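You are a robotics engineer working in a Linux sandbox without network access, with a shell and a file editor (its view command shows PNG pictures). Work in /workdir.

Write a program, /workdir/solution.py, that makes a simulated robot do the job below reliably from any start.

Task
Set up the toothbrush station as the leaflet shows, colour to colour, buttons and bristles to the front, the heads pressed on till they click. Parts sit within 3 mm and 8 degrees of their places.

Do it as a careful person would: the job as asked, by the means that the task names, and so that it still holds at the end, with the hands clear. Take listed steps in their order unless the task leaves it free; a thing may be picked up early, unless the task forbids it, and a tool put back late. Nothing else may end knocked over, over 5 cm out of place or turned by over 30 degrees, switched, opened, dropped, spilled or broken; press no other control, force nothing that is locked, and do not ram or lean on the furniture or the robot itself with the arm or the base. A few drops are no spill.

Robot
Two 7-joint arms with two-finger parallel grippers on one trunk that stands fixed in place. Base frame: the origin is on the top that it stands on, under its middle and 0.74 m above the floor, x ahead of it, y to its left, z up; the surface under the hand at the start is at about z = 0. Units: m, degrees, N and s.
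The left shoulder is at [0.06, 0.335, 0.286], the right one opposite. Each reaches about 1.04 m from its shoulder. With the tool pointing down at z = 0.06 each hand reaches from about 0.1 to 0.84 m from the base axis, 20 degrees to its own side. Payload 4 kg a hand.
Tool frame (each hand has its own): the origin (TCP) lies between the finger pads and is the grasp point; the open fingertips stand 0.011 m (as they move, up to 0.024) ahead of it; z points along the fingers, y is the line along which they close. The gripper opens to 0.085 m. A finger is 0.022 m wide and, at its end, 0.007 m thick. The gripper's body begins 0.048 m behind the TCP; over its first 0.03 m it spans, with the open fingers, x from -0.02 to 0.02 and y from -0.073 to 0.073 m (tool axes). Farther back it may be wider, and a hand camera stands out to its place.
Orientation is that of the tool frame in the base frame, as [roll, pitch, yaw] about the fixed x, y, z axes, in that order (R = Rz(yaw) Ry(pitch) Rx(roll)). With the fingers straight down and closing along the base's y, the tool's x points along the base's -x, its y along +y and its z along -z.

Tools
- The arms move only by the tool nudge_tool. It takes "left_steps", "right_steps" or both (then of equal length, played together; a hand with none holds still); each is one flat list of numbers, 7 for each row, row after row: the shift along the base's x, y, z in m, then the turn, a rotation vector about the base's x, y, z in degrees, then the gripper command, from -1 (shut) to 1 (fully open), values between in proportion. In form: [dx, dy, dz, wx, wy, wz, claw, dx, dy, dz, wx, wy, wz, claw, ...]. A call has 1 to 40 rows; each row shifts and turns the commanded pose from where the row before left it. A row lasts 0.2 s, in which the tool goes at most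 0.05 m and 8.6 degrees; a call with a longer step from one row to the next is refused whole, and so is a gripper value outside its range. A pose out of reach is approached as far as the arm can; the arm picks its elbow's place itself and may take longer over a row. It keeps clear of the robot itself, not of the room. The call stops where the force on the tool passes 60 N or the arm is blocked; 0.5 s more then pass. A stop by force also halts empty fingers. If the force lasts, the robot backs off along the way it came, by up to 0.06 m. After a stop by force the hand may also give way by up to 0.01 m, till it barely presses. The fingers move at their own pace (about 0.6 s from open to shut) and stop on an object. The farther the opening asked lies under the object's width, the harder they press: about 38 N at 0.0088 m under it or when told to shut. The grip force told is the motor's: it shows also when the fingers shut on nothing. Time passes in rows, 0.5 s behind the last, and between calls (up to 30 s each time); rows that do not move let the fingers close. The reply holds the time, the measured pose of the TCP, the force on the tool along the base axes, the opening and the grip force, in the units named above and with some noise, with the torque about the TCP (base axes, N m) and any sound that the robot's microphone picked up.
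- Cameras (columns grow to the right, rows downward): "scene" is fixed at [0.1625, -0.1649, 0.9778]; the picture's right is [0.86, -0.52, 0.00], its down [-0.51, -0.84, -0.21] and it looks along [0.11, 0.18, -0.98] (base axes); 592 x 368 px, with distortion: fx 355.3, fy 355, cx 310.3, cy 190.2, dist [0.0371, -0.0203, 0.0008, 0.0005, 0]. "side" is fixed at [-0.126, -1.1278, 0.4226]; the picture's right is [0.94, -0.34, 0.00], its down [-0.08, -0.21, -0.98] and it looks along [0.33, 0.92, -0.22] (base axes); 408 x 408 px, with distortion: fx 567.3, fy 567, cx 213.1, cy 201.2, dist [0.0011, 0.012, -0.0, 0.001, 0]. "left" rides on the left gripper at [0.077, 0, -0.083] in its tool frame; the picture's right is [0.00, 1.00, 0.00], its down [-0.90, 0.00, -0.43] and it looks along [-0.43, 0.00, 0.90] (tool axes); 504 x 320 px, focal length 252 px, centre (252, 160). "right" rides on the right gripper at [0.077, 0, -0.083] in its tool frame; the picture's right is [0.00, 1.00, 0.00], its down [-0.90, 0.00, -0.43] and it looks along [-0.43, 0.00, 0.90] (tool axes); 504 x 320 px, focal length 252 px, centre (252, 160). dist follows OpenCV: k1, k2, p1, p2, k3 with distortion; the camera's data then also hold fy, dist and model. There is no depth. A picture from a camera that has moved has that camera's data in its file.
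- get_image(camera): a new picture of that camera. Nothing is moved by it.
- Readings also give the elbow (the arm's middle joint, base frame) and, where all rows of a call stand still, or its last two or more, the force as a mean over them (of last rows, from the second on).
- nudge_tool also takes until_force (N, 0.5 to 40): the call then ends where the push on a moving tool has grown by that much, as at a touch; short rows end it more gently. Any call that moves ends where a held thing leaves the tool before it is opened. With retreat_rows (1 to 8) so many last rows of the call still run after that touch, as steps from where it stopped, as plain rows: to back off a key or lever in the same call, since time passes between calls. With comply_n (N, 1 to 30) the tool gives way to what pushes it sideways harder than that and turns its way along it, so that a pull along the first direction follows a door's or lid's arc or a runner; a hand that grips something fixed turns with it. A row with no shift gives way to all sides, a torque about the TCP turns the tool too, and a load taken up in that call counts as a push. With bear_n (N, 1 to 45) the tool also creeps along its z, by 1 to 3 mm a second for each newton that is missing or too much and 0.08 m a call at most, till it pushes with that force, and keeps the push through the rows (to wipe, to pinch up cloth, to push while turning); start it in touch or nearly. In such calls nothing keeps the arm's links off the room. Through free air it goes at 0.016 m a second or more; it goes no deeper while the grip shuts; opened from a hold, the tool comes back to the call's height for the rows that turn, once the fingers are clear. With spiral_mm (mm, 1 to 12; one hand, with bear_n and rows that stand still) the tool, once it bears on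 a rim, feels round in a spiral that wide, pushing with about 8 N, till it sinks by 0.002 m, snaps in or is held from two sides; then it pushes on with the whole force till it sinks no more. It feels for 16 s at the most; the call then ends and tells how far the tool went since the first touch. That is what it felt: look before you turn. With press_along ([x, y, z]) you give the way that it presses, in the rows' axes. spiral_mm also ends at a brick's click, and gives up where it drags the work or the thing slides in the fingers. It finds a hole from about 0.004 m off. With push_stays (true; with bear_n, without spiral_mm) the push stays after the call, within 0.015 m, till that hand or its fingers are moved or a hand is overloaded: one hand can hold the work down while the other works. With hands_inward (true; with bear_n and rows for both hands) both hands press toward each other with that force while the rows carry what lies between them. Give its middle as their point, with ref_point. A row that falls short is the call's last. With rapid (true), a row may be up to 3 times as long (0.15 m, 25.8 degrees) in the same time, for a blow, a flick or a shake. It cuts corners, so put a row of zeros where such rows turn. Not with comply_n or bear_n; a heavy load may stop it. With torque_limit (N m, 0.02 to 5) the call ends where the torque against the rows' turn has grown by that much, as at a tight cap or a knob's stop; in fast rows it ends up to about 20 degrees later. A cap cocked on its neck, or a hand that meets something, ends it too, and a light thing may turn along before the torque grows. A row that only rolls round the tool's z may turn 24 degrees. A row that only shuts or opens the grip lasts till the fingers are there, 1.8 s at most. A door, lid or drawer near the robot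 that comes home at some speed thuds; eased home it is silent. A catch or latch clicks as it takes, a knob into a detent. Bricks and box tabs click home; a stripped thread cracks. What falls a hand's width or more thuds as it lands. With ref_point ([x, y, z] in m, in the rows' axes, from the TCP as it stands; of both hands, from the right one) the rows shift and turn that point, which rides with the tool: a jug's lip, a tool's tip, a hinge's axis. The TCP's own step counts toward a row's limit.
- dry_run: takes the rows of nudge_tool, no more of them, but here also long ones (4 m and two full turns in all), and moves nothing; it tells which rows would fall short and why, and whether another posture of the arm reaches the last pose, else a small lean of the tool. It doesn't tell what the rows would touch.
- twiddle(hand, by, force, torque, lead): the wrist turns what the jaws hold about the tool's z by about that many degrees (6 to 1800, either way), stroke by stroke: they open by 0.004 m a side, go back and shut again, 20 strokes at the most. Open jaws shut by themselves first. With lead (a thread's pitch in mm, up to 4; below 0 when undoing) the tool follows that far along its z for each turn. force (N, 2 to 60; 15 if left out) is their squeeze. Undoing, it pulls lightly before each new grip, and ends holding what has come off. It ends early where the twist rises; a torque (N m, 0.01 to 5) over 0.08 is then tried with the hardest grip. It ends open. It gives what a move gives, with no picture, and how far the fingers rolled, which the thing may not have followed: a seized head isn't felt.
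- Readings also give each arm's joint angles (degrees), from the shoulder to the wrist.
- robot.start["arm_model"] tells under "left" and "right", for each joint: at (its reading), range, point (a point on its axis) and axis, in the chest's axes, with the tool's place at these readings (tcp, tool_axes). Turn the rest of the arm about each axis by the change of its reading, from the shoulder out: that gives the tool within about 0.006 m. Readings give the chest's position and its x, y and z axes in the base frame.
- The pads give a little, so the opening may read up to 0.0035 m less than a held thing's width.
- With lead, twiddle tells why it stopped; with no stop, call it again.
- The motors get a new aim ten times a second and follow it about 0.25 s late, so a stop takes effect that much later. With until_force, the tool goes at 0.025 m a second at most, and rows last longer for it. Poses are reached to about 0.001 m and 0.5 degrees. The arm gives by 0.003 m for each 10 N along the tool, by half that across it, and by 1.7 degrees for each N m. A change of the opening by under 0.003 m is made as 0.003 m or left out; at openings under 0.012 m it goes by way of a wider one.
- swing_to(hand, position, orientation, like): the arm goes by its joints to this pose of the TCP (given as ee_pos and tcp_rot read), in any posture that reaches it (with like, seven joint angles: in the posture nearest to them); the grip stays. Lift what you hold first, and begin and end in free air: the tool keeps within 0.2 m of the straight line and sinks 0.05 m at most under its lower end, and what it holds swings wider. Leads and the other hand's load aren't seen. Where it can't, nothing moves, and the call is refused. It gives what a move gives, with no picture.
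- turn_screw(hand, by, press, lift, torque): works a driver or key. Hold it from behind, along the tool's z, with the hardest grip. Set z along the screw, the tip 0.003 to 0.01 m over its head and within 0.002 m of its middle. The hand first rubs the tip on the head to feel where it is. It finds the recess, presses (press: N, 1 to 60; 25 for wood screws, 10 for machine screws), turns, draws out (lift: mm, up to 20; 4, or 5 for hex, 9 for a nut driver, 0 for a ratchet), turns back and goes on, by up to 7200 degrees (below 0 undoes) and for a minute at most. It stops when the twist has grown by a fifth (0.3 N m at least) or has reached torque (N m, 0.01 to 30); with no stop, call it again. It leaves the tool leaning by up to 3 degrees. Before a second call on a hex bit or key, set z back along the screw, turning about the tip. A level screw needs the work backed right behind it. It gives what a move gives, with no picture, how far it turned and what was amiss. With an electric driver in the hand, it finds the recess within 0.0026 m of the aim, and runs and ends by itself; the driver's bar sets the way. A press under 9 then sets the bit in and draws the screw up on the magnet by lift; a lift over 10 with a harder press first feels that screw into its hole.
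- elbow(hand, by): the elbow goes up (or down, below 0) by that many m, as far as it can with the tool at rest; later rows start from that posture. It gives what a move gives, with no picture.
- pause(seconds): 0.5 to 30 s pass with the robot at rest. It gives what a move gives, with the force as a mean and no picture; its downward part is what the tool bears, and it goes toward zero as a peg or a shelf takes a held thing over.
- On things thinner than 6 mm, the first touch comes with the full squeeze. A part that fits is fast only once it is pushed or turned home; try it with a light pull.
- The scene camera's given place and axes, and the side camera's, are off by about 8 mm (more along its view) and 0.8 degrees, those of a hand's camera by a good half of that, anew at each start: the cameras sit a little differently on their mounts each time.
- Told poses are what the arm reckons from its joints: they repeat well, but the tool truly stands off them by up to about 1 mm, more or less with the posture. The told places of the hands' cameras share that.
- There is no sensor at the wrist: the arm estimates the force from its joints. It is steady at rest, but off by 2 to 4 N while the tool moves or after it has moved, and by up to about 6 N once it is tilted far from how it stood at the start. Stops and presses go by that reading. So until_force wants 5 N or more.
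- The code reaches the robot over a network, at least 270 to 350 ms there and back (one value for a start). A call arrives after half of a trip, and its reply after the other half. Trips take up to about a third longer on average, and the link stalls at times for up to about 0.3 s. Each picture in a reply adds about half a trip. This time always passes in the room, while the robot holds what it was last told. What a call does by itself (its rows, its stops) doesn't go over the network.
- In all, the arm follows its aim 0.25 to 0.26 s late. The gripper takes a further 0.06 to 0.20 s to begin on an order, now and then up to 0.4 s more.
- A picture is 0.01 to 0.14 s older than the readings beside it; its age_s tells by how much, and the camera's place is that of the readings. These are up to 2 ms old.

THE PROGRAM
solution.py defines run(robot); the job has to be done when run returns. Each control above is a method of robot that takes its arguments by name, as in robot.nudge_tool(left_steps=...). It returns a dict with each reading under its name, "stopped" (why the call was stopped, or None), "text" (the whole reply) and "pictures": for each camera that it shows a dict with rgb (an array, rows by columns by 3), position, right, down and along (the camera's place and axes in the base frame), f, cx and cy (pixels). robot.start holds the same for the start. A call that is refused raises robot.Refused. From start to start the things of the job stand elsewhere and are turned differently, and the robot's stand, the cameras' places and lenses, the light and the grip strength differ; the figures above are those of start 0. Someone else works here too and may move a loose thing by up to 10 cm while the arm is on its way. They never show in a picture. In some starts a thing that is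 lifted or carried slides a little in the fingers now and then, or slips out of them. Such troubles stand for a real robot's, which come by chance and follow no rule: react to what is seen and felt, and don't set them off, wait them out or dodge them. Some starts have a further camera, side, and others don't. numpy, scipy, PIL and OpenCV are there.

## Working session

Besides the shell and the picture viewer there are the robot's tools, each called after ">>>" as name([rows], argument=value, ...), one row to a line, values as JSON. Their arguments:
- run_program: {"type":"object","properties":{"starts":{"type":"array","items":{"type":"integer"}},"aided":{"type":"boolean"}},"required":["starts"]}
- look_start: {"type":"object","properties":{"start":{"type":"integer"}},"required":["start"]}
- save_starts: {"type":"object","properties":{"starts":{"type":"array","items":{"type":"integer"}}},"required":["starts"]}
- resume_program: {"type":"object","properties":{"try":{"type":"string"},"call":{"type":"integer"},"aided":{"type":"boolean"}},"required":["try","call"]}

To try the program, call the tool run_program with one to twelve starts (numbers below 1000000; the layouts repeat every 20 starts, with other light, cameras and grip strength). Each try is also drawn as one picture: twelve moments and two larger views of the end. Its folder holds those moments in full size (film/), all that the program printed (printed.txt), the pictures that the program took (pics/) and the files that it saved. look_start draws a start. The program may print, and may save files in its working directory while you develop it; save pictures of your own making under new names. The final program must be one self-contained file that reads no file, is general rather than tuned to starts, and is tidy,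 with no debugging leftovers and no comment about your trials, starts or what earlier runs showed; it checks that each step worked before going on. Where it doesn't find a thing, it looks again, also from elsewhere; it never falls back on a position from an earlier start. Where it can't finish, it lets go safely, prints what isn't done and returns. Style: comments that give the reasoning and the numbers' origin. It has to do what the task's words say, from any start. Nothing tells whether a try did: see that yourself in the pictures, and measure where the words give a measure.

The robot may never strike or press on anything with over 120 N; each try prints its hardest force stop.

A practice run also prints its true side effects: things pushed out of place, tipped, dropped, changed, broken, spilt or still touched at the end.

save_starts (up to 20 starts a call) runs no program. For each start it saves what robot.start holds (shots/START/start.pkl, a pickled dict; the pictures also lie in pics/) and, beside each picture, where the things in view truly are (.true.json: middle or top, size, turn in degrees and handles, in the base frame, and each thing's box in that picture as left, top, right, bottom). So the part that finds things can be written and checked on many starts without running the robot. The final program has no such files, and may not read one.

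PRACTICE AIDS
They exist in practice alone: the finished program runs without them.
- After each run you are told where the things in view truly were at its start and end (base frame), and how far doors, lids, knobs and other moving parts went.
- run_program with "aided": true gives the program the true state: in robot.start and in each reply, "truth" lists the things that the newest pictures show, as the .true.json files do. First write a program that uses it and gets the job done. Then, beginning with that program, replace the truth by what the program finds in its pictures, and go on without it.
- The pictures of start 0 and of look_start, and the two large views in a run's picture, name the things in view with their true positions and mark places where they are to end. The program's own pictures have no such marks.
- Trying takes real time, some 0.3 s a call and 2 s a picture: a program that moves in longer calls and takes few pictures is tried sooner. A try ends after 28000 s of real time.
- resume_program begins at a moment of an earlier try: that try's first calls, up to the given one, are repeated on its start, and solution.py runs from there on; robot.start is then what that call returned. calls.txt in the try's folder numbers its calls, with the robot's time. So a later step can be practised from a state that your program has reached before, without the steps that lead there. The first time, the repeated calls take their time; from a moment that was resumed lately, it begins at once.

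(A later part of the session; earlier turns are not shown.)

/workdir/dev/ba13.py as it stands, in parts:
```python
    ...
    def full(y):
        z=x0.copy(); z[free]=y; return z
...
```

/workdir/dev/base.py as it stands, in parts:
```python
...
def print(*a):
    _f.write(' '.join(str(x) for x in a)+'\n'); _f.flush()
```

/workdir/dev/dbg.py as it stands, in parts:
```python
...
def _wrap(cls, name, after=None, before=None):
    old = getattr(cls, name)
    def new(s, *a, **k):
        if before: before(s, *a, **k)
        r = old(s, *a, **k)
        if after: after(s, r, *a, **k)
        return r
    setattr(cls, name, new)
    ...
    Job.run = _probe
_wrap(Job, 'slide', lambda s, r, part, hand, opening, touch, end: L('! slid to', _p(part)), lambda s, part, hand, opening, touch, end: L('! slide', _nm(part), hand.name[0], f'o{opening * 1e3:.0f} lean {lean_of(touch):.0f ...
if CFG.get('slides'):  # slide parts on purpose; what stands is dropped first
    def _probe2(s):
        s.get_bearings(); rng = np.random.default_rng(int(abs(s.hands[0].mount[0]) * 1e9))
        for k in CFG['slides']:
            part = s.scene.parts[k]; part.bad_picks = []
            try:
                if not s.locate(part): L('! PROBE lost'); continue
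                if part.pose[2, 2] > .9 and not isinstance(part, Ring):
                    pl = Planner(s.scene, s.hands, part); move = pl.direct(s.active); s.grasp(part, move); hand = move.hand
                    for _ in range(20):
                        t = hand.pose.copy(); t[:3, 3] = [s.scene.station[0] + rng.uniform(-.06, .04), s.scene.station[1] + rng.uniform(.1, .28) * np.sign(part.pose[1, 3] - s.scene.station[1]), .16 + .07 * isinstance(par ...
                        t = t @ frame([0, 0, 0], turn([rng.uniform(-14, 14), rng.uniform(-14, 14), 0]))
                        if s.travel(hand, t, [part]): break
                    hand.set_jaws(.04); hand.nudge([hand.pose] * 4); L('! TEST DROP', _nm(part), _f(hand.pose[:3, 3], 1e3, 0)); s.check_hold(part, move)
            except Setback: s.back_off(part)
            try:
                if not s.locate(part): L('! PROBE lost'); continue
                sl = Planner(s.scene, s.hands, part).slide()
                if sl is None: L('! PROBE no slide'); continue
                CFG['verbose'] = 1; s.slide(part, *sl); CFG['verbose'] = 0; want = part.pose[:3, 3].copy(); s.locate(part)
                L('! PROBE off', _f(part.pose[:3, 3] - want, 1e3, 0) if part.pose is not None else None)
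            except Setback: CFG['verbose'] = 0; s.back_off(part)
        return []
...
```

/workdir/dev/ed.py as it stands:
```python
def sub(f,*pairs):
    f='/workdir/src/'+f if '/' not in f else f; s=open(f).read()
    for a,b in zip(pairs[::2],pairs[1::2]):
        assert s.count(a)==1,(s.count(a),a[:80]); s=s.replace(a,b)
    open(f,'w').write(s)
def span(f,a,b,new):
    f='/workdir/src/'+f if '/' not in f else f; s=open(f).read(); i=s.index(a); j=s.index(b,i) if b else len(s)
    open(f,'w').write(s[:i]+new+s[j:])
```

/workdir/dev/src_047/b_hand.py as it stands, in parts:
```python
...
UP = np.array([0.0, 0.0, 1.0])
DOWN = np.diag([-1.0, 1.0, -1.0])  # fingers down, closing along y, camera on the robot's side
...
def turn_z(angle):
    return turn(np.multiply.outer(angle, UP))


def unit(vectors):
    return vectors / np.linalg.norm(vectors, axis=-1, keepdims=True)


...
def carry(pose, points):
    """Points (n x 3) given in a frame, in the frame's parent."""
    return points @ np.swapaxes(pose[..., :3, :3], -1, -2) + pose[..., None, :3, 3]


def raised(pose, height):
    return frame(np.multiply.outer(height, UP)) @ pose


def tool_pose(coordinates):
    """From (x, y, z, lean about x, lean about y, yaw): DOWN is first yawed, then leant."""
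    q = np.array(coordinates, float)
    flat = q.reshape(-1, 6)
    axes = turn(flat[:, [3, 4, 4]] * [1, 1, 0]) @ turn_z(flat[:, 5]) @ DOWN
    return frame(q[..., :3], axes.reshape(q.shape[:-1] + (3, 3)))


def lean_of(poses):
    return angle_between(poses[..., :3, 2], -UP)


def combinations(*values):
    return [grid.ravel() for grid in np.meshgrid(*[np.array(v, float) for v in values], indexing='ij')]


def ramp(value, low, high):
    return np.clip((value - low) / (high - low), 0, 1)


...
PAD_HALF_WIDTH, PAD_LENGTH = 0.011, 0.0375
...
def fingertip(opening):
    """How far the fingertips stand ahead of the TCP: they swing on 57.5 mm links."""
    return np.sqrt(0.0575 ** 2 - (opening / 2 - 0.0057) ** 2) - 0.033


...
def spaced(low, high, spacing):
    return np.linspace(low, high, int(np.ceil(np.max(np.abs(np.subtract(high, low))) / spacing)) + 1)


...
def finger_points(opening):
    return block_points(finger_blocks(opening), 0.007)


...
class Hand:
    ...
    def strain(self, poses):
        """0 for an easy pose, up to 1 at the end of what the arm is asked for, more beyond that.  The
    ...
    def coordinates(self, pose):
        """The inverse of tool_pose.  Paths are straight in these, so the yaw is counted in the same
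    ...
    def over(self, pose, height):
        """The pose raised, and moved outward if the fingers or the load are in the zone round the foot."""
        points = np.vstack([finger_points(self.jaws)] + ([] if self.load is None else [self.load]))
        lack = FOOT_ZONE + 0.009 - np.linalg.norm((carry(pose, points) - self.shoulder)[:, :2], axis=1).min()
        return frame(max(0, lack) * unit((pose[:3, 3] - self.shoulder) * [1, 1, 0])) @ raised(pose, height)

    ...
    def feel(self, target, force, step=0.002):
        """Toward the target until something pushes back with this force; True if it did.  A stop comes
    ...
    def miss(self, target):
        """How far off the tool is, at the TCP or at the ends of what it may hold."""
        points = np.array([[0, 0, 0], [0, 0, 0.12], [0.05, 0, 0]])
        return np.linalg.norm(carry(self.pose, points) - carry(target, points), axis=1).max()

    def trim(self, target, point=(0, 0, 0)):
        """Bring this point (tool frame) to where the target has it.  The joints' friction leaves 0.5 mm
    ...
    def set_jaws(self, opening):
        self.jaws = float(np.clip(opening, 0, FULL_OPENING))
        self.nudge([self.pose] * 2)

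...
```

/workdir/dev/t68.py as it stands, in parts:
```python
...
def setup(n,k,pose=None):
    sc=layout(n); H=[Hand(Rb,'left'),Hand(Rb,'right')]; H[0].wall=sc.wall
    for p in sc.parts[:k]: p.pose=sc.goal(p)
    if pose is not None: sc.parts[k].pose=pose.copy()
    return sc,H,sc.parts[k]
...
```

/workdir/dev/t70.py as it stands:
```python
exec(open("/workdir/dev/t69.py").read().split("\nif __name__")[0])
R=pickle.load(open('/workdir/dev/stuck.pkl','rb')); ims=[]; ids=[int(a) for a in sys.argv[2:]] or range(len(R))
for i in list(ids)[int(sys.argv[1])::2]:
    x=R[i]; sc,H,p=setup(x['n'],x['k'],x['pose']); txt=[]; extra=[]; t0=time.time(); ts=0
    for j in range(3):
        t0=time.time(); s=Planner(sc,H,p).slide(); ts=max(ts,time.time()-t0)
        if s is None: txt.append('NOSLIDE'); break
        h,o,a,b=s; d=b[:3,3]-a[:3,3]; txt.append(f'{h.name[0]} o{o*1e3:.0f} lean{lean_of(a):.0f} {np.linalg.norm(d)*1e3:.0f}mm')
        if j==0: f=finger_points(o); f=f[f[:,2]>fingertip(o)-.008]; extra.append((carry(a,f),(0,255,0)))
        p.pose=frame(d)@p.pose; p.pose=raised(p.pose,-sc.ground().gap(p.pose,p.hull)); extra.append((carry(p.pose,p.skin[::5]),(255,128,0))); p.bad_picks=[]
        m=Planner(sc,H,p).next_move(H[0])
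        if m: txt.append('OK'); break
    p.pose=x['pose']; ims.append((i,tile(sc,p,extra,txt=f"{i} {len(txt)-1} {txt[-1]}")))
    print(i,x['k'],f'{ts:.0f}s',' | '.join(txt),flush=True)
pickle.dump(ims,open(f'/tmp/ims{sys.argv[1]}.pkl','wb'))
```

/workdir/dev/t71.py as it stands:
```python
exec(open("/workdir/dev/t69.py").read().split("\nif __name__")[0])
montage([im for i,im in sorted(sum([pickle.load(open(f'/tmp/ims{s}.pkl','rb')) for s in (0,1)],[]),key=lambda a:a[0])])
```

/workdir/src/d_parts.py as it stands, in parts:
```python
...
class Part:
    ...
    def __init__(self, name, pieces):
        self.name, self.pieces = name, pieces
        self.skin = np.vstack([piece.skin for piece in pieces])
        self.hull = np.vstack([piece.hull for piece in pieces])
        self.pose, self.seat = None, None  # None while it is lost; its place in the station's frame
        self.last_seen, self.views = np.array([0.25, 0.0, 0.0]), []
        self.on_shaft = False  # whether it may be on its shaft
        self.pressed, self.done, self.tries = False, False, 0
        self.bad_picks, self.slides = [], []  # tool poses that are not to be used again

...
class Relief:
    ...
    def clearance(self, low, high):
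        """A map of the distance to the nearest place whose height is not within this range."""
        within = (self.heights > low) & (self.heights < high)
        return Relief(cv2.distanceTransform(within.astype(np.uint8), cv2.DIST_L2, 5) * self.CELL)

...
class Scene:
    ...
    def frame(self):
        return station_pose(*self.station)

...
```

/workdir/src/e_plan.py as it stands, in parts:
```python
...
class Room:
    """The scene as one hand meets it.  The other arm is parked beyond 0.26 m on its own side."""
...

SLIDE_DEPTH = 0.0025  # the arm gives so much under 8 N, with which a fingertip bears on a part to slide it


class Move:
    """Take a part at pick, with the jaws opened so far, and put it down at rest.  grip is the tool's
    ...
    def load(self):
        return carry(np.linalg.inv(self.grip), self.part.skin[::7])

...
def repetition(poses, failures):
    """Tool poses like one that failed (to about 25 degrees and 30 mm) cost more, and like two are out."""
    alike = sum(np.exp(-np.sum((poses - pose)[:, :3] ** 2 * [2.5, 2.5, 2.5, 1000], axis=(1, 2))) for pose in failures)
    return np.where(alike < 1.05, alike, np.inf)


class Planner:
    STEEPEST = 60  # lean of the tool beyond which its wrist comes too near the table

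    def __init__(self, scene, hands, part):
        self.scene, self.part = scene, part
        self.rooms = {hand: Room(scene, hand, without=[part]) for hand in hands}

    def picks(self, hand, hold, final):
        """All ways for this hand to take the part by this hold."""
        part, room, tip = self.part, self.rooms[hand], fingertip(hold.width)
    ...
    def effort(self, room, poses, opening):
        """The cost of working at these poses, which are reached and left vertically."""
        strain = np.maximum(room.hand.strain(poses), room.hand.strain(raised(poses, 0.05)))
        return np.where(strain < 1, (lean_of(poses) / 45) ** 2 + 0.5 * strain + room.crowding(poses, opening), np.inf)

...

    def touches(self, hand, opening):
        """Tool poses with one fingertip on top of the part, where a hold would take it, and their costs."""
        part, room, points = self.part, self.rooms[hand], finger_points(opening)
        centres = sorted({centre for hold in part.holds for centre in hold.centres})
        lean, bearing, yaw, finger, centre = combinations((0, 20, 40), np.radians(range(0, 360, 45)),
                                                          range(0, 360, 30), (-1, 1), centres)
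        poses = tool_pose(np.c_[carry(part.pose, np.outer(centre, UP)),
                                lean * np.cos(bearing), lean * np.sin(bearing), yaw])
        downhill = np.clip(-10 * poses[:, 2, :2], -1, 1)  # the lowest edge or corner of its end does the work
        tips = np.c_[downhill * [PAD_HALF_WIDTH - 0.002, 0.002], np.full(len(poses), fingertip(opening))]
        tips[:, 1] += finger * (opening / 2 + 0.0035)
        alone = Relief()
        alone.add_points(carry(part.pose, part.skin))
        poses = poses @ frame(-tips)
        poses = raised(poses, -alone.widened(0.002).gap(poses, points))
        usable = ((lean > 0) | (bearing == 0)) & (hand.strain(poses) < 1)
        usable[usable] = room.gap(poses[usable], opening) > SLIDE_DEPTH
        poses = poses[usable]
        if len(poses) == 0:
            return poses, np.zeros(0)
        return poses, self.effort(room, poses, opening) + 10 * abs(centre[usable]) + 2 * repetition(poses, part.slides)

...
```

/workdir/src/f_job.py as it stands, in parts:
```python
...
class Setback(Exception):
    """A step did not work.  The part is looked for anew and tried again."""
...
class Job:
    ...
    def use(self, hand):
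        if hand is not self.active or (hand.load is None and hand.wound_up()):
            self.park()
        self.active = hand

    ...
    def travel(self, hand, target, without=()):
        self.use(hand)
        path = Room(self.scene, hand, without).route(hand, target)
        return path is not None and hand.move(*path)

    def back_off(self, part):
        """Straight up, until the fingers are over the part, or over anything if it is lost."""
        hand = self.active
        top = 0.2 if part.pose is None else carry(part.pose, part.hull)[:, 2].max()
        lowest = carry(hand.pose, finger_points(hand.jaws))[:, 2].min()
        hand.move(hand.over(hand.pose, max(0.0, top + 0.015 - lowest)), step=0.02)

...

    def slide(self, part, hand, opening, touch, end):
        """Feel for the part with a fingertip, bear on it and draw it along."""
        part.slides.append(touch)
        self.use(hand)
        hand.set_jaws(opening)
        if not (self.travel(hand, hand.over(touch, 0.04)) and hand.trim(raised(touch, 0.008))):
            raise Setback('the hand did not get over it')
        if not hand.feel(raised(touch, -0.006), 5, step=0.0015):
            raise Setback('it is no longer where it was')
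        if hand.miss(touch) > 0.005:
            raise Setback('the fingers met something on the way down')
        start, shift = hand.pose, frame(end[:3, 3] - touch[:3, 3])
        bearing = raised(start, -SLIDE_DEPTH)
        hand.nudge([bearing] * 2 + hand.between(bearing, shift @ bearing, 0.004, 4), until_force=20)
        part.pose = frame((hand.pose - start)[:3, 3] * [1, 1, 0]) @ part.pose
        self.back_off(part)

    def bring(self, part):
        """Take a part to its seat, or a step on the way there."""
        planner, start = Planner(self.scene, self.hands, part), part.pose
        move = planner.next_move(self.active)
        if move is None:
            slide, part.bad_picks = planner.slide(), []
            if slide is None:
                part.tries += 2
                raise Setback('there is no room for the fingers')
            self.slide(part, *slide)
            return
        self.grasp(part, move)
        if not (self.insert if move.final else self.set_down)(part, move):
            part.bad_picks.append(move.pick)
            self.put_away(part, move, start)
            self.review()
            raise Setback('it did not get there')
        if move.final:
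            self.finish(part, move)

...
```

```bash
cd /workdir; cp -r src dev/src_049; cat > /tmp/e.py <<'E'
exec(open('/workdir/dev/ed.py').read())
sub('e_plan.py', '''SLIDE_DEPTH = 0.0025  # the arm gives so much under 8 N, with which a fingertip bears on a part to slide it


''', '')
span('e_plan.py', '    def touches(self', None, '''    def behind(self, hand, opening, ways):
        """Tool poses with one fingertip behind the part and lower than its middle, to push it along one of
        these ways; with each the number of its way and its cost."""
        part, room, middle = self.part, Room(self.scene, hand), self.part.pose[:3, 3]
        lean, bearing, yaw, finger, way, space = combinations(
            (0, 20, 40), np.radians(range(0, 360, 45)), range(0, 360, 30), (-1, 1), range(len(ways)), (0.008, 0.016))
        way = way.astype(int)
        rear = np.min(ways @ (carry(part.pose, part.hull) - middle).T, axis=1)[way] - space
        poses = tool_pose(np.c_[middle + ways[way] * rear[:, None], lean * np.cos(bearing), lean * np.sin(bearing), yaw])
        downhill = np.clip(-10 * poses[:, 2, :2], -1, 1)  # the lowest edge or corner of its end does the work
        tips = np.c_[downhill * [PAD_HALF_WIDTH, 0.0035], np.full(len(poses), fingertip(opening))]
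        tips[:, 1] += finger * (opening / 2 + 0.0035)
        poses = poses @ frame(-tips)
        usable = ((lean > 0) | (bearing == 0)) & (hand.strain(poses) < 1)
        usable[usable] = room.close.gap(poses[usable], finger_points(opening)[::5]) > 0  # a quick first sieve
        poses, way = poses[usable], way[usable]
        gap = room.gap(poses, opening)
        poses, way = raised(poses, np.minimum(0, 0.002 - gap))[gap > 0.0012], way[gap > 0.0012]
        edgewise = 1 - abs(np.sum(poses[:, :3, 1] * ways[way], axis=1))  # a round part slips off the narrow side
        return poses, way, self.effort(room, poses, opening) + 0.7 * edgewise + 2 * repetition(poses, part.pushes)

    def push(self):
        """A part that leaves the fingers no room is pushed into the open with a fingertip: away from
        anything higher than its ground, and farther from what is tall.  Returns the hand, its opening
        and its poses at the start and at the end, or None."""
        part, relief = self.part, self.scene.relief(without=[self.part])
        heights = carry(part.pose, part.hull)[:, 2]
        ways, lengths = self.scene.board[:3, 0] @ turn_z(np.arange(0, 360, 22.5)), spaced(0.005, 0.1, 0.005)
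        shifts = frame(ways[:, None] * lengths[:, None])
        moved = frame(ways[:, None] * np.clip(lengths - 0.008, 0, None)[:, None]) @ part.pose  # once it is touched
        cost = 4 * lengths + 2 * np.min([hand.strain(frame(moved[..., :3, 3], DOWN)) for hand in self.rooms], axis=0)
        for height, enough in ((heights.min() + 0.003, 0.04), (0.06, 0.08)):
            cost += 3 * ramp(-relief.clearance(-1, height).height(carry(moved, part.hull)).min(axis=-1), -enough, 0)
        shrunk = Relief(cv2.erode(relief.heights, np.ones((3, 3))))  # it may touch things now, and graze them
        blocked = np.logical_or.accumulate(shrunk.gap(moved, part.skin[::3]) < -0.002, axis=1)
        cost[blocked | (lengths < 0.024) | (np.ptp(heights) > 0.06)] = np.inf  # what stands would only topple
        best, least = None, np.inf
        for (hand, room), opening in product(self.rooms.items(), (0.0, 0.06)):
            starts, numbers, prices = self.behind(hand, opening, ways)
            bounds = prices + cost[numbers].min(axis=1)
            for i in np.argsort(bounds)[:300]:
                if bounds[i] >= least:
                    break
                path = shifts[numbers[i]] @ starts[i]
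                free = np.logical_and.accumulate((room.gap(path, opening) > 0.001) & (hand.strain(path) < 1))
                total = np.where(free, prices[i] + cost[numbers[i]], np.inf)
                if total.min() < least:
                    best, least = (hand, opening, starts[i], path[total.argmin()]), total.min()
        return best
''')
sub('d_parts.py', 'self.bad_picks, self.slides = [], []', 'self.bad_picks, self.pushes = [], []')
span('f_job.py', '    def slide(self', '    def bring(self', '''    def push(self, part, hand, opening, start, end):
        """Come down behind the part and push it along.  It is light: more than 8 N means that it is stuck."""
        part.pushes.append(start)
        self.use(hand)
        hand.set_jaws(opening)
        if not self.travel(hand, hand.over(start, 0.04)):
            raise Setback('the hand did not get over it')
        if hand.feel(start, 8, step=0.004) and hand.miss(start) > 0.003:
            raise Setback('the fingers met something on the way down')
        hand.trim(start)
        hand.feel(end, 8, step=0.004)
        part.pose = frame((hand.pose - start)[:3, 3] * [1, 1, 0]) @ part.pose
        self.back_off(part)

''')
sub('f_job.py', '''            slide, part.bad_picks = planner.slide(), []
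            if slide is None:''', '''            push, part.bad_picks = planner.push(), []
            if push is None:''', 'self.slide(part, *slide)', 'self.push(part, *push)')
s=open('/workdir/dev/dbg.py').read().replace("_wrap(Job, 'slide'","_wrap(Job, 'push'").replace(".slide()",".push()").replace("s.slide(","s.push(")
open('/workdir/dev/dbg.py','w').write(s)
s=open('/workdir/dev/t70.py').read().replace(".slide()",".push()").replace("p.pose=frame(d)@p.pose;","d=d-unit(d)*.008; p.pushes.append(a); p.pose=frame(d)@p.pose;")
open('/workdir/dev/t70.py','w').write(s)
E
python3 /tmp/e.py; dev/mk.sh "dict(slides=[3,4,5,9,6,0],limit=3200)"; head -12 dev/t7.py; time dev/p2.sh t70.py | sort -n
```

```text
# offline planner test on the true layouts
exec(open('/workdir/dev/off.py').read())
import re
st=pickle.load(open('/workdir/shots/8/start.pkl','rb'))
Rb=type('R',(),dict(start=st))()
def layout(n):
    b=open('/workdir/dev/tr.txt').read().split('--- ')[1+n].strip().split('\n')[1:]
    T=[(m[1],np.array(eval(m[2])),float(m[4]),float(m[5])) for m in (re.match(r'\s*(.*?) (\[.*?\]) (\[.*?\]) (\S+) (\S+)',l) for l in b)]
    sc=Scene(); S=[t for t in T if 'station' in t[0]][0][1]; sc.set_station([S[0],S[1],0]); hs=list(sc.heads)
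    for name,c,yaw,tilt in T:
        if 'head' in name: p=hs.pop(0); p.pose=frame(c+[.0035,0,0])
        elif 'handle' in name or 'ring' in name or 'timer' in name:
0 1 2s l o0 lean40 30mm | OK
1 2 1s r o0 lean40 55mm | OK
2 1 3s r o0 lean0 100mm | OK
3 1 1s r o0 lean40 50mm | OK
4 1 2s l o0 lean20 100mm | OK
5 1 2s r o0 lean40 45mm | l o0 lean20 40mm | r o60 lean20 25mm
6 4 2s NOSLIDE
7 3 1s l o60 lean20 50mm | NOSLIDE
8 3 1s NOSLIDE
9 3 1s r o60 lean20 25mm | OK
10 5 2s l o0 lean40 45mm | OK
11 5 1s NOSLIDE
12 5 1s l o0 lean20 35mm | l o0 lean20 25mm | l o0 lean20 25mm
13 4 2s NOSLIDE
14 5 1s r o60 lean40 25mm | NOSLIDE
15 5 1s NOSLIDE
16 3 1s NOSLIDE
17 5 0s NOSLIDE
18 3 1s NOSLIDE
19 3 2s NOSLIDE
20 4 0s NOSLIDE
21 5 1s l o0 lean20 30mm | l o0 lean20 25mm | NOSLIDE
22 3 1s NOSLIDE
23 3 1s r o0 lean40 25mm | r o60 lean40 30mm | OK
24 5 1s r o60 lean20 30mm | OK
25 3 0s NOSLIDE
26 5 1s l o0 lean20 100mm | OK
27 4 1s r o60 lean40 25mm | NOSLIDE
28 3 0s NOSLIDE
29 4 1s NOSLIDE
30 3 1s l o60 lean20 25mm | l o60 lean20 25mm | OK
31 5 1s NOSLIDE
32 3 1s l o60 lean40 25mm | NOSLIDE
33 4 0s NOSLIDE
34 5 1s l o60 lean40 100mm | OK
35 5 1s l o0 lean20 25mm | OK
36 4 1s l o60 lean40 25mm | NOSLIDE
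37 4 2s l o0 lean40 25mm | l o60 lean40 30mm | OK
38 3 0s NOSLIDE
39 5 1s NOSLIDE
40 4 1s l o0 lean40 100mm | OK
41 5 3s l o60 lean40 25mm | OK
42 3 1s NOSLIDE
43 4 2s l o0 lean40 25mm | OK
44 5 2s r o60 lean40 25mm | NOSLIDE
45 7 1s r o60 lean0 70mm | OK
46 7 1s r o60 lean40 60mm | OK
47 8 1s l o60 lean20 25mm | OK
48 8 0s l o0 lean40 100mm | OK
49 7 1s r o60 lean20 100mm | OK
50 7 1s r o0 lean20 65mm | OK
51 7 0s l o0 lean40 100mm | OK
52 6 1s l o60 lean0 55mm | OK
53 7 2s l o0 lean20 25mm | OK
54 6 1s l o0 lean20 100mm | OK
55 8 1s l o0 lean20 25mm | l o0 lean20 45mm | l o60 lean40 100mm | OK
56 7 3s l o0 lean20 25mm | r o60 lean20 25mm | r o60 lean0 25mm | OK
57 7 1s r o0 lean20 30mm | r o0 lean20 25mm | r o0 lean40 25mm
58 8 1s r o0 lean20 25mm | r o60 lean20 25mm | r o60 lean20 25mm
59 7 1s l o0 lean20 70mm | OK
60 6 1s r o0 lean20 25mm | OK
61 8 1s r o0 lean40 25mm | r o0 lean40 35mm | r o0 lean40 35mm
62 6 1s l o0 lean20 25mm | l o0 lean20 25mm | l o60 lean20 25mm
63 7 2s r o60 lean20 50mm | OK
64 8 2s l o0 lean40 25mm | OK
65 7 2s r o60 lean20 25mm | r o0 lean20 100mm | OK
66 6 1s r o0 lean40 100mm | r o0 lean20 85mm | OK
67 7 3s l o0 lean20 60mm | OK
68 7 1s r o60 lean40 100mm | OK
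69 7 1s r o0 lean40 30mm | r o0 lean40 30mm | r o0 lean40 100mm | OK
70 6 1s r o60 lean40 100mm | OK
71 6 1s l o0 lean40 100mm | OK
72 7 2s r o60 lean40 70mm | OK
73 6 0s l o60 lean40 100mm | OK
74 8 1s r o60 lean20 50mm | OK
75 7 0s NOSLIDE
76 8 0s r o60 lean40 65mm | OK
77 8 1s r o0 lean40 50mm | r o0 lean40 25mm | r o0 lean40 25mm
78 6 1s l o60 lean0 100mm | OK
79 8 1s l o0 lean20 25mm | r o0 lean20 25mm | r o60 lean20 25mm
80 7 1s l o60 lean20 90mm | l o0 lean20 80mm | l o60 lean20 25mm
81 8 1s l o60 lean20 55mm | OK
82 8 2s r o0 lean0 80mm | OK
83 7 1s r o0 lean40 55mm | OK
84 6 1s r o0 lean20 100mm | OK
85 6 3s l o0 lean20 55mm | OK
86 6 2s l o0 lean20 65mm | OK
87 7 1s r o60 lean20 25mm | r o60 lean20 25mm | r o0 lean20 25mm
88 8 1s r o0 lean20 75mm | r o0 lean20 25mm | r o60 lean20 25mm
89 8 2s l o0 lean20 25mm | l o0 lean20 25mm | l o60 lean40 25mm
90 8 0s l o0 lean40 25mm | l o60 lean40 25mm | l o0 lean40 25mm
91 9 2s l o60 lean0 100mm | l o60 lean20 25mm | l o60 lean0 25mm
92 9 0s r o0 lean40 30mm | r o0 lean40 30mm | OK
93 9 2s r o60 lean0 100mm | OK
real	3m38.402s
user	6m24.554s
sys	0m9.154s
```

```bash
cd /workdir; python3 dev/t71.py; cat > dev/t72.py <<'E'
exec(open("/workdir/dev/t69.py").read().split("\nif __name__")[0])
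print([len(pickle.load(open(f'/workdir/dev/wedge{s}.pkl','rb'))) for s in (0,1)])
sc,H,p=setup(10,3,frame([.359,.340,.0135]))
s=Planner(sc,H,p).push()
if s: h,o,a,b=s; print(h.name,o,lean_of(a),h.coordinates(a).round(3),b[:3,3]-a[:3,3])
else: print(None)
E
OMP_NUM_THREADS=1 python3 dev/t72.py
```

```text
[298, 300]
left 0.06 20.00000000000001 [  0.38   0.37   0.04  20.     0.   180.  ] [-0.07  0.    0.  ]
```

View /workdir/dev/m.png

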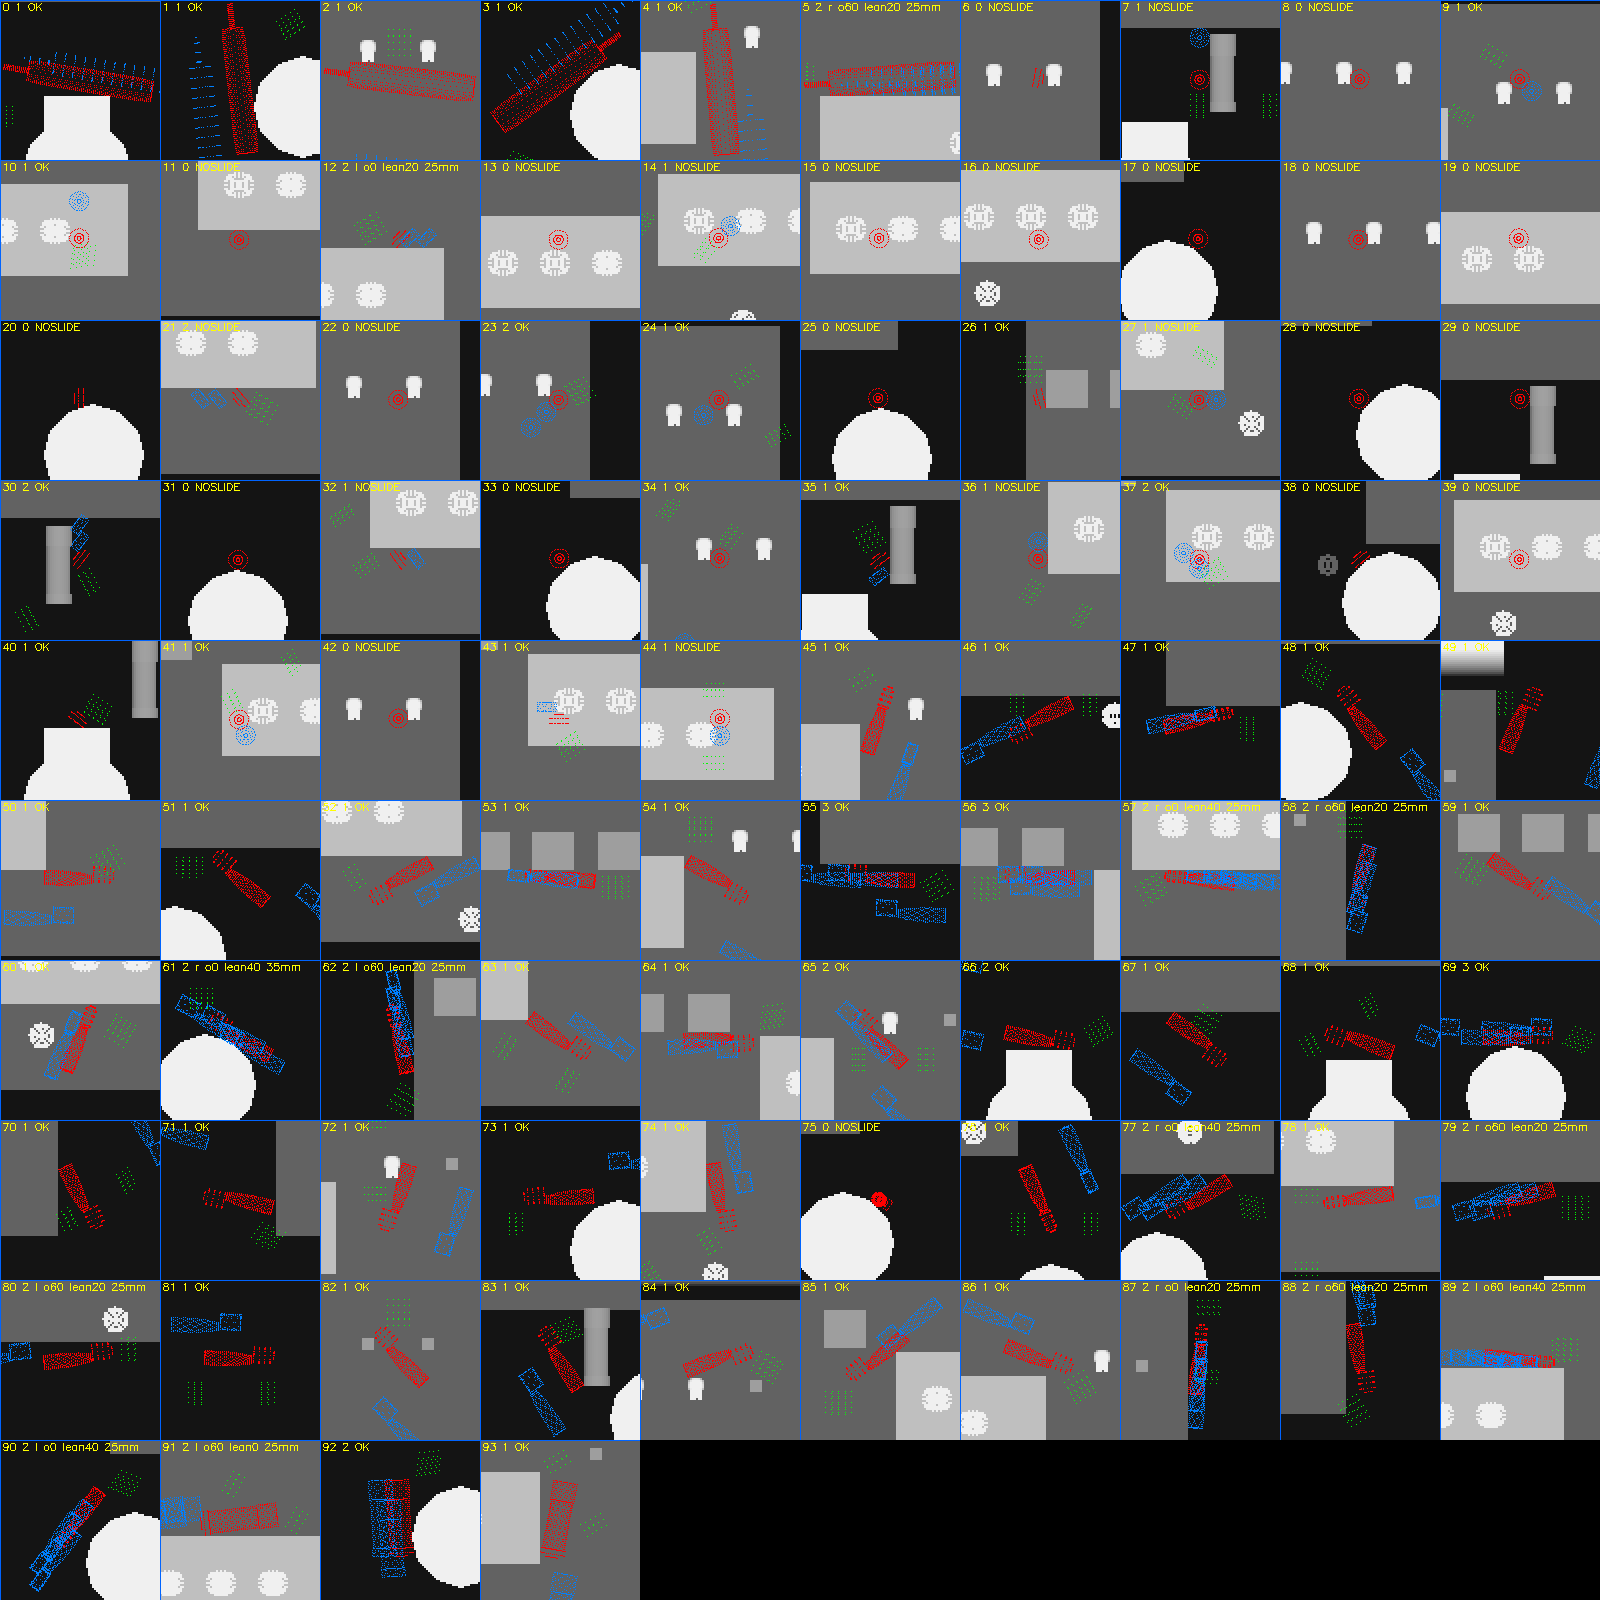

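```bash
cd /workdir; cat > /tmp/e.py <<'E'
exec(open('/workdir/dev/ed.py').read())
sub('e_plan.py', '''class Planner:
''', '''def fingertip_poses(opening):
    """Tool poses of many attitudes that have the lowest edge or corner of one fingertip at the origin."""
    lean, bearing, yaw, finger = combinations((0, 20, 40), np.radians(range(0, 360, 45)), range(0, 360, 30), (-1, 1))
    poses = tool_pose(np.c_[np.zeros((len(lean), 3)), lean * np.cos(bearing), lean * np.sin(bearing), yaw])
    x, y = np.clip(-10 * poses[:, 2, :2], -1, 1).T * [[PAD_HALF_WIDTH], [0.0035]]  # the end is 7 mm thick
    tips = np.c_[x, y + finger * (opening / 2 + 0.0035), np.full(len(x), fingertip(opening))]
    return (poses @ frame(-tips))[(lean > 0) | (bearing == 0)]


class Planner:
''')
span('e_plan.py', '    def behind(self', '    def push(self', '''    def behind(self, hand, opening, ways):
        """Tool poses with a fingertip low behind the part's middle or one of its ends, for a push along
        one of these ways.  With each comes the number of its way and a cost."""
        part, room, spots = self.part, Room(self.scene, hand), []
        skin, tips = carry(part.pose, part.skin), fingertip_poses(opening)
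        aims = carry(part.pose, np.outer([0] if part.reversible else [-0.85, 0, 0.85], UP) * part.hull[:, 2].max())
        for way, aim, space in product(ways, aims, (0.008, 0.016)):
            in_line = abs((skin - aim) @ np.cross(UP, way)) < PAD_HALF_WIDTH
            spots.append(aim + way * (np.min((skin[in_line] - aim) @ way) - space))
        poses = frame(spots)[:, None] @ tips
        usable = hand.strain(poses) < 1
        usable[usable] = room.close.gap(poses[usable], finger_points(opening)[::5]) > 0  # a quick first sieve
        poses, numbers = poses[usable], np.nonzero(usable)[0] * len(ways) // len(spots)
        gap = room.gap(poses, opening)
        edgewise = 1 - abs(np.sum(poses[:, :3, 1] * ways[numbers], axis=1))  # a round part slips off the narrow side
        return raised(poses, np.minimum(0, 0.002 - gap)), numbers, np.where(gap > 0.0012, 0.7 * edgewise, np.inf)

    def hooked(self, hand, opening, ways):
        """The same with a fingertip's corner in the hole of a ring that lies flat.  It sinks in by 2 mm and
        bears with 2 mm more of the arm's give, and it holds best when drawn toward the side it leans to."""
        poses = frame(self.part.pose[:3, 3]) @ fingertip_poses(opening)
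        corner = (abs(poses[:, 2, :2]).min(axis=1) > 0.3) & (self.rooms[hand].gap(poses, opening) > 0.001)
        toward = -unit(poses[:, :3, 2] * [1, 1, 0] + 1e-9) @ ways.T
        i, numbers = np.nonzero((toward > 0) & corner[:, None])
        return poses[i], numbers, 1 - toward[i, numbers]

''')
span('e_plan.py', '        best, least = None, np.inf\n        for (hand, room), opening in product', None, '''        best, least = None, np.inf
        means = [self.behind] + [self.hooked] * (part.reversible and bool(abs(part.pose[2, 2]) > 0.95))
        for (hand, room), opening, reach in product(self.rooms.items(), (0.0, 0.06), means):
            starts, numbers, prices = reach(hand, opening, ways)
            prices = prices + self.effort(room, starts, opening) + 2 * repetition(starts, part.pushes)
            bounds = prices + cost[numbers].min(axis=1)
            for i in np.argsort(bounds)[:300]:
                if bounds[i] >= least:
                    break
                path = shifts[numbers[i]] @ starts[i]
                free = np.logical_and.accumulate((room.gap(path, opening) > 0.001) & (hand.strain(path) < 1))
                total = np.where(free, prices[i] + cost[numbers[i]], np.inf)
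                if total.min() < least:
                    best, least = (hand, opening, starts[i], path[total.argmin()]), total.min()
        return best
''')
sub('f_job.py', '''        if hand.feel(start, 8, step=0.004) and hand.miss(start) > 0.003:''', '''        if hand.feel(start, 8) and hand.miss(start) > 0.0045:''',
 '''        hand.feel(end, 8, step=0.004)''', '''        hand.feel(end, 15, step=0.004)''', 'It is light: more than 8 N means that it is stuck.', 'It is light: 15 N means that it is stuck.')
E
python3 /tmp/e.py; sed -i 's/^if CFG.get(.slides.):.*/&\n    if CFG.get("hook"): Planner.behind = lambda s, hand, opening, ways, old=Planner.behind: tuple(a[:0 if s.part.reversible and abs(s.part.pose[2, 2]) > .95 else None] for a in old(s, hand, opening, ways))/' dev/dbg.py;  dev/mk.sh "dict(slides=[3,4,5,9,6,0],hook=1,limit=3200)"; time dev/p2.sh t70.py | sort -n > /tmp/r; grep -c 'OK$' /tmp/r; grep -v 'OK$' /tmp/r; awk '{print $3}' /tmp/r | sort | uniq -c; python3 dev/t71.py
```

```text
67
6 4 2s NOSLIDE
8 3 1s NOSLIDE
11 5 1s NOSLIDE
13 4 3s NOSLIDE
15 5 1s NOSLIDE
16 3 1s NOSLIDE
17 5 0s NOSLIDE
18 3 1s NOSLIDE
19 3 2s NOSLIDE
20 4 0s NOSLIDE
21 5 1s l o0 lean20 30mm | l o0 lean20 25mm | NOSLIDE
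22 3 1s NOSLIDE
25 3 1s NOSLIDE
27 4 1s r o60 lean40 25mm | NOSLIDE
28 3 0s NOSLIDE
31 5 1s NOSLIDE
32 3 1s l o60 lean40 25mm | NOSLIDE
33 4 0s NOSLIDE
36 4 1s l o60 lean40 25mm | NOSLIDE
38 3 0s NOSLIDE
39 5 1s NOSLIDE
42 3 1s NOSLIDE
44 5 2s r o60 lean40 25mm | NOSLIDE
57 7 4s r o0 lean20 30mm | r o0 lean20 25mm | l o60 lean0 25mm
75 7 1s NOSLIDE
77 8 1s r o0 lean40 45mm | r o60 lean40 25mm | r o0 lean40 40mm
90 8 1s l o0 lean40 40mm | l o60 lean40 25mm | l o60 lean40 25mm
      5 0s
     36 1s
     12 2s
     17 3s
      6 4s
      8 5s
      7 6s
      2 7s
      1 9s
real	5m15.441s
user	9m19.011s
sys	0m5.994s
```

```bash
cd /workdir; cat > /tmp/e.py <<'E'
exec(open('/workdir/dev/ed.py').read())
span('e_plan.py', '    def hooked(self', '    def push(self', '''    def on_top(self, hand, opening, ways):
        """The same with a fingertip on a ring that lies flat, to draw it toward the side that the tool leans
        to.  The arm gives by 2.5 mm as it bears with 8 N.  On the rough board friction alone is not enough,
        so a corner is best, which also sinks 2 mm into the hole."""
        poses = fingertip_poses(opening)
        corner = ramp(abs(poses[:, 2, :2]).min(axis=1), 0.1, 0.4)
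        poses = frame(self.part.pose[:3, 3] + np.outer(0.002 * (1 - corner), UP)) @ poses
        toward = -unit(poses[:, :3, 2] * [1, 1, 0] + 1e-9) @ ways.T
        i, numbers = np.nonzero((toward > 0) & (self.rooms[hand].gap(poses, opening) > 0.001)[:, None])
        return poses[i], numbers, 3.5 - 2.5 * corner[i] - toward[i, numbers]

''')
sub('e_plan.py', 'self.hooked', 'self.on_top')
E
python3 /tmp/e.py;  dev/mk.sh "dict(slides=[3,4,5,9,6,0],hook=1,limit=3200)"; time dev/p2.sh t70.py $(seq 6 44) | sort -n > /tmp/r; grep -c 'OK$' /tmp/r; cat /tmp/r
```

```text
28
6 4 2s NOSLIDE
7 3 1s l o60 lean40 40mm | OK
8 3 1s r o60 lean40 100mm | OK
9 3 2s r o60 lean20 75mm | OK
10 5 2s l o0 lean40 55mm | OK
11 5 2s l o0 lean40 45mm | OK
12 5 2s l o0 lean20 35mm | l o0 lean20 25mm | OK
13 4 2s l o0 lean40 95mm | OK
14 5 1s r o60 lean40 45mm | OK
15 5 1s NOSLIDE
16 3 1s l o0 lean40 25mm | OK
17 5 1s NOSLIDE
18 3 1s NOSLIDE
19 3 2s r o0 lean40 90mm | OK
20 4 0s NOSLIDE
21 5 1s l o0 lean20 30mm | l o0 lean20 25mm | NOSLIDE
22 3 1s r o60 lean20 90mm | OK
23 3 1s r o60 lean40 85mm | OK
24 5 2s r o60 lean20 75mm | OK
25 3 1s r o0 lean40 80mm | OK
26 5 1s l o0 lean20 100mm | OK
27 4 1s r o60 lean40 75mm | OK
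28 3 0s r o0 lean40 95mm | OK
29 4 1s r o60 lean40 100mm | OK
30 3 1s l o60 lean20 25mm | l o60 lean20 25mm | OK
31 5 0s l o0 lean40 90mm | OK
32 3 1s l o60 lean40 25mm | NOSLIDE
33 4 0s NOSLIDE
34 5 1s l o60 lean40 90mm | OK
35 5 1s l o0 lean20 25mm | OK
36 4 1s l o0 lean40 65mm | OK
37 4 1s l o60 lean40 100mm | OK
38 3 0s NOSLIDE
39 5 1s NOSLIDE
40 4 0s l o0 lean40 100mm | OK
41 5 3s l o0 lean40 95mm | OK
42 3 1s NOSLIDE
43 4 2s l o0 lean40 25mm | OK
44 5 2s r o0 lean40 60mm | OK
real	1m9.837s
user	1m57.375s
sys	0m6.588s
```

>>> run_program(starts=[1003,1010], aided=true)

```text
start 1003: the program ran to its end; ended at 663 s after 246 calls; force stops 0; side effects: none; picture: runs/050_start1003/film.png
truly, at the start (base frame, m): blue brush handle middle [0.32, 0.19, 0.084], turned -90.0 degrees; blue brush ring middle [0.098, 0.399, 0.005], turned -4.0 degrees; orange brush handle middle [0.32, 0.32, 0.084], turned -90.0 degrees; orange brush ring middle [0.175, 0.118, 0.014], turned 105.0 degrees; pink brush handle middle [0.32, 0.255, 0.084], turned -90.0 degrees; pink brush ring middle [0.167, 0.289, 0.014], turned 171.0 degrees; sand timer middle [0.181, -0.245, 0.047], turned -173.0 degrees; sonic brush head middle [0.312, -0.135, 0.044], turned -90.0 degrees; sonic brush head middle [0.312, -0.195, 0.044], turned -90.0 degrees; sonic brush head middle [0.312, -0.255, 0.044], turned -90.0 degrees; toothbrush leaflet middle [0.534, 0.024, 0.133], turned -90.0 degrees; toothbrush station middle [0.25, 0.03, 0.021], turned -90.0 degrees; green work board middle [0.26, 0.03, 0.012], turned -90.0 degrees
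truly, at the end (base frame, m): blue brush handle middle [0.32, 0.19, 0.084], turned -90.0 degrees; blue brush ring middle [0.168, 0.424, 0.005], turned 0.0 degrees; orange brush handle middle [0.32, 0.32, 0.084], turned -90.0 degrees; orange brush ring middle [0.154, 0.068, 0.014], turned 104.0 degrees; pink brush handle middle [0.36, 0.115, 0.03], turned -95.0 degrees; pink brush ring middle [0.152, 0.223, 0.014], turned 169.0 degrees; sand timer middle [0.243, -0.116, 0.047], turned -179.0 degrees; sonic brush head middle [0.183, -0.245, 0.017], turned -108.0 degrees; sonic brush head middle [0.312, -0.195, 0.044], turned -90.0 degrees; sonic brush head middle [0.312, -0.255, 0.044], turned -90.0 degrees; toothbrush leaflet middle [0.534, 0.024, 0.133], turned -90.0 degrees
The station is set up.

start 1010: the program ran to its end; ended at 701 s after 260 calls; force stops 0; side effects: none; picture: runs/050_start1010/film.png
truly, at the start (base frame, m): blue brush handle middle [0.37, 0.24, 0.084], turned -90.0 degrees; blue brush ring middle [0.156, 0.217, 0.005], turned 86.0 degrees; orange brush handle middle [0.37, 0.37, 0.084], turned -90.0 degrees; orange brush ring middle [0.162, 0.291, 0.009], turned -87.0 degrees; pink brush handle middle [0.37, 0.305, 0.084], turned -90.0 degrees; pink brush ring middle [0.157, 0.39, 0.005], turned -62.0 degrees; sand timer middle [0.244, -0.301, 0.012], turned 1.0 degrees; sonic brush head middle [0.362, -0.085, 0.044], turned -90.0 degrees; sonic brush head middle [0.362, -0.145, 0.044], turned -90.0 degrees; sonic brush head middle [0.362, -0.205, 0.044], turned -90.0 degrees; toothbrush leaflet middle [0.579, -0.021, 0.133], turned -89.0 degrees; toothbrush station middle [0.3, 0.08, 0.021], turned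 -90.0 degrees; green work board middle [0.31, 0.08, 0.012], turned -90.0 degrees
truly, at the end (base frame, m): blue brush handle middle [0.37, 0.24, 0.084], turned -90.0 degrees; blue brush ring middle [0.12, 0.126, 0.005], turned 85.0 degrees; orange brush handle middle [0.37, 0.37, 0.084], turned -90.0 degrees; orange brush ring middle [0.164, 0.232, 0.009], turned -90.0 degrees; pink brush handle middle [0.358, 0.305, 0.036], turned -56.0 degrees; pink brush ring middle [0.13, 0.453, 0.005], turned -62.0 degrees; sand timer middle [0.212, -0.302, 0.012], turned -179.0 degrees; sonic brush head middle [0.24, -0.162, 0.017], turned 91.0 degrees; sonic brush head middle [0.362, -0.145, 0.044], turned -90.0 degrees; sonic brush head middle [0.362, -0.205, 0.044], turned -90.0 degrees
The station is set up.
```

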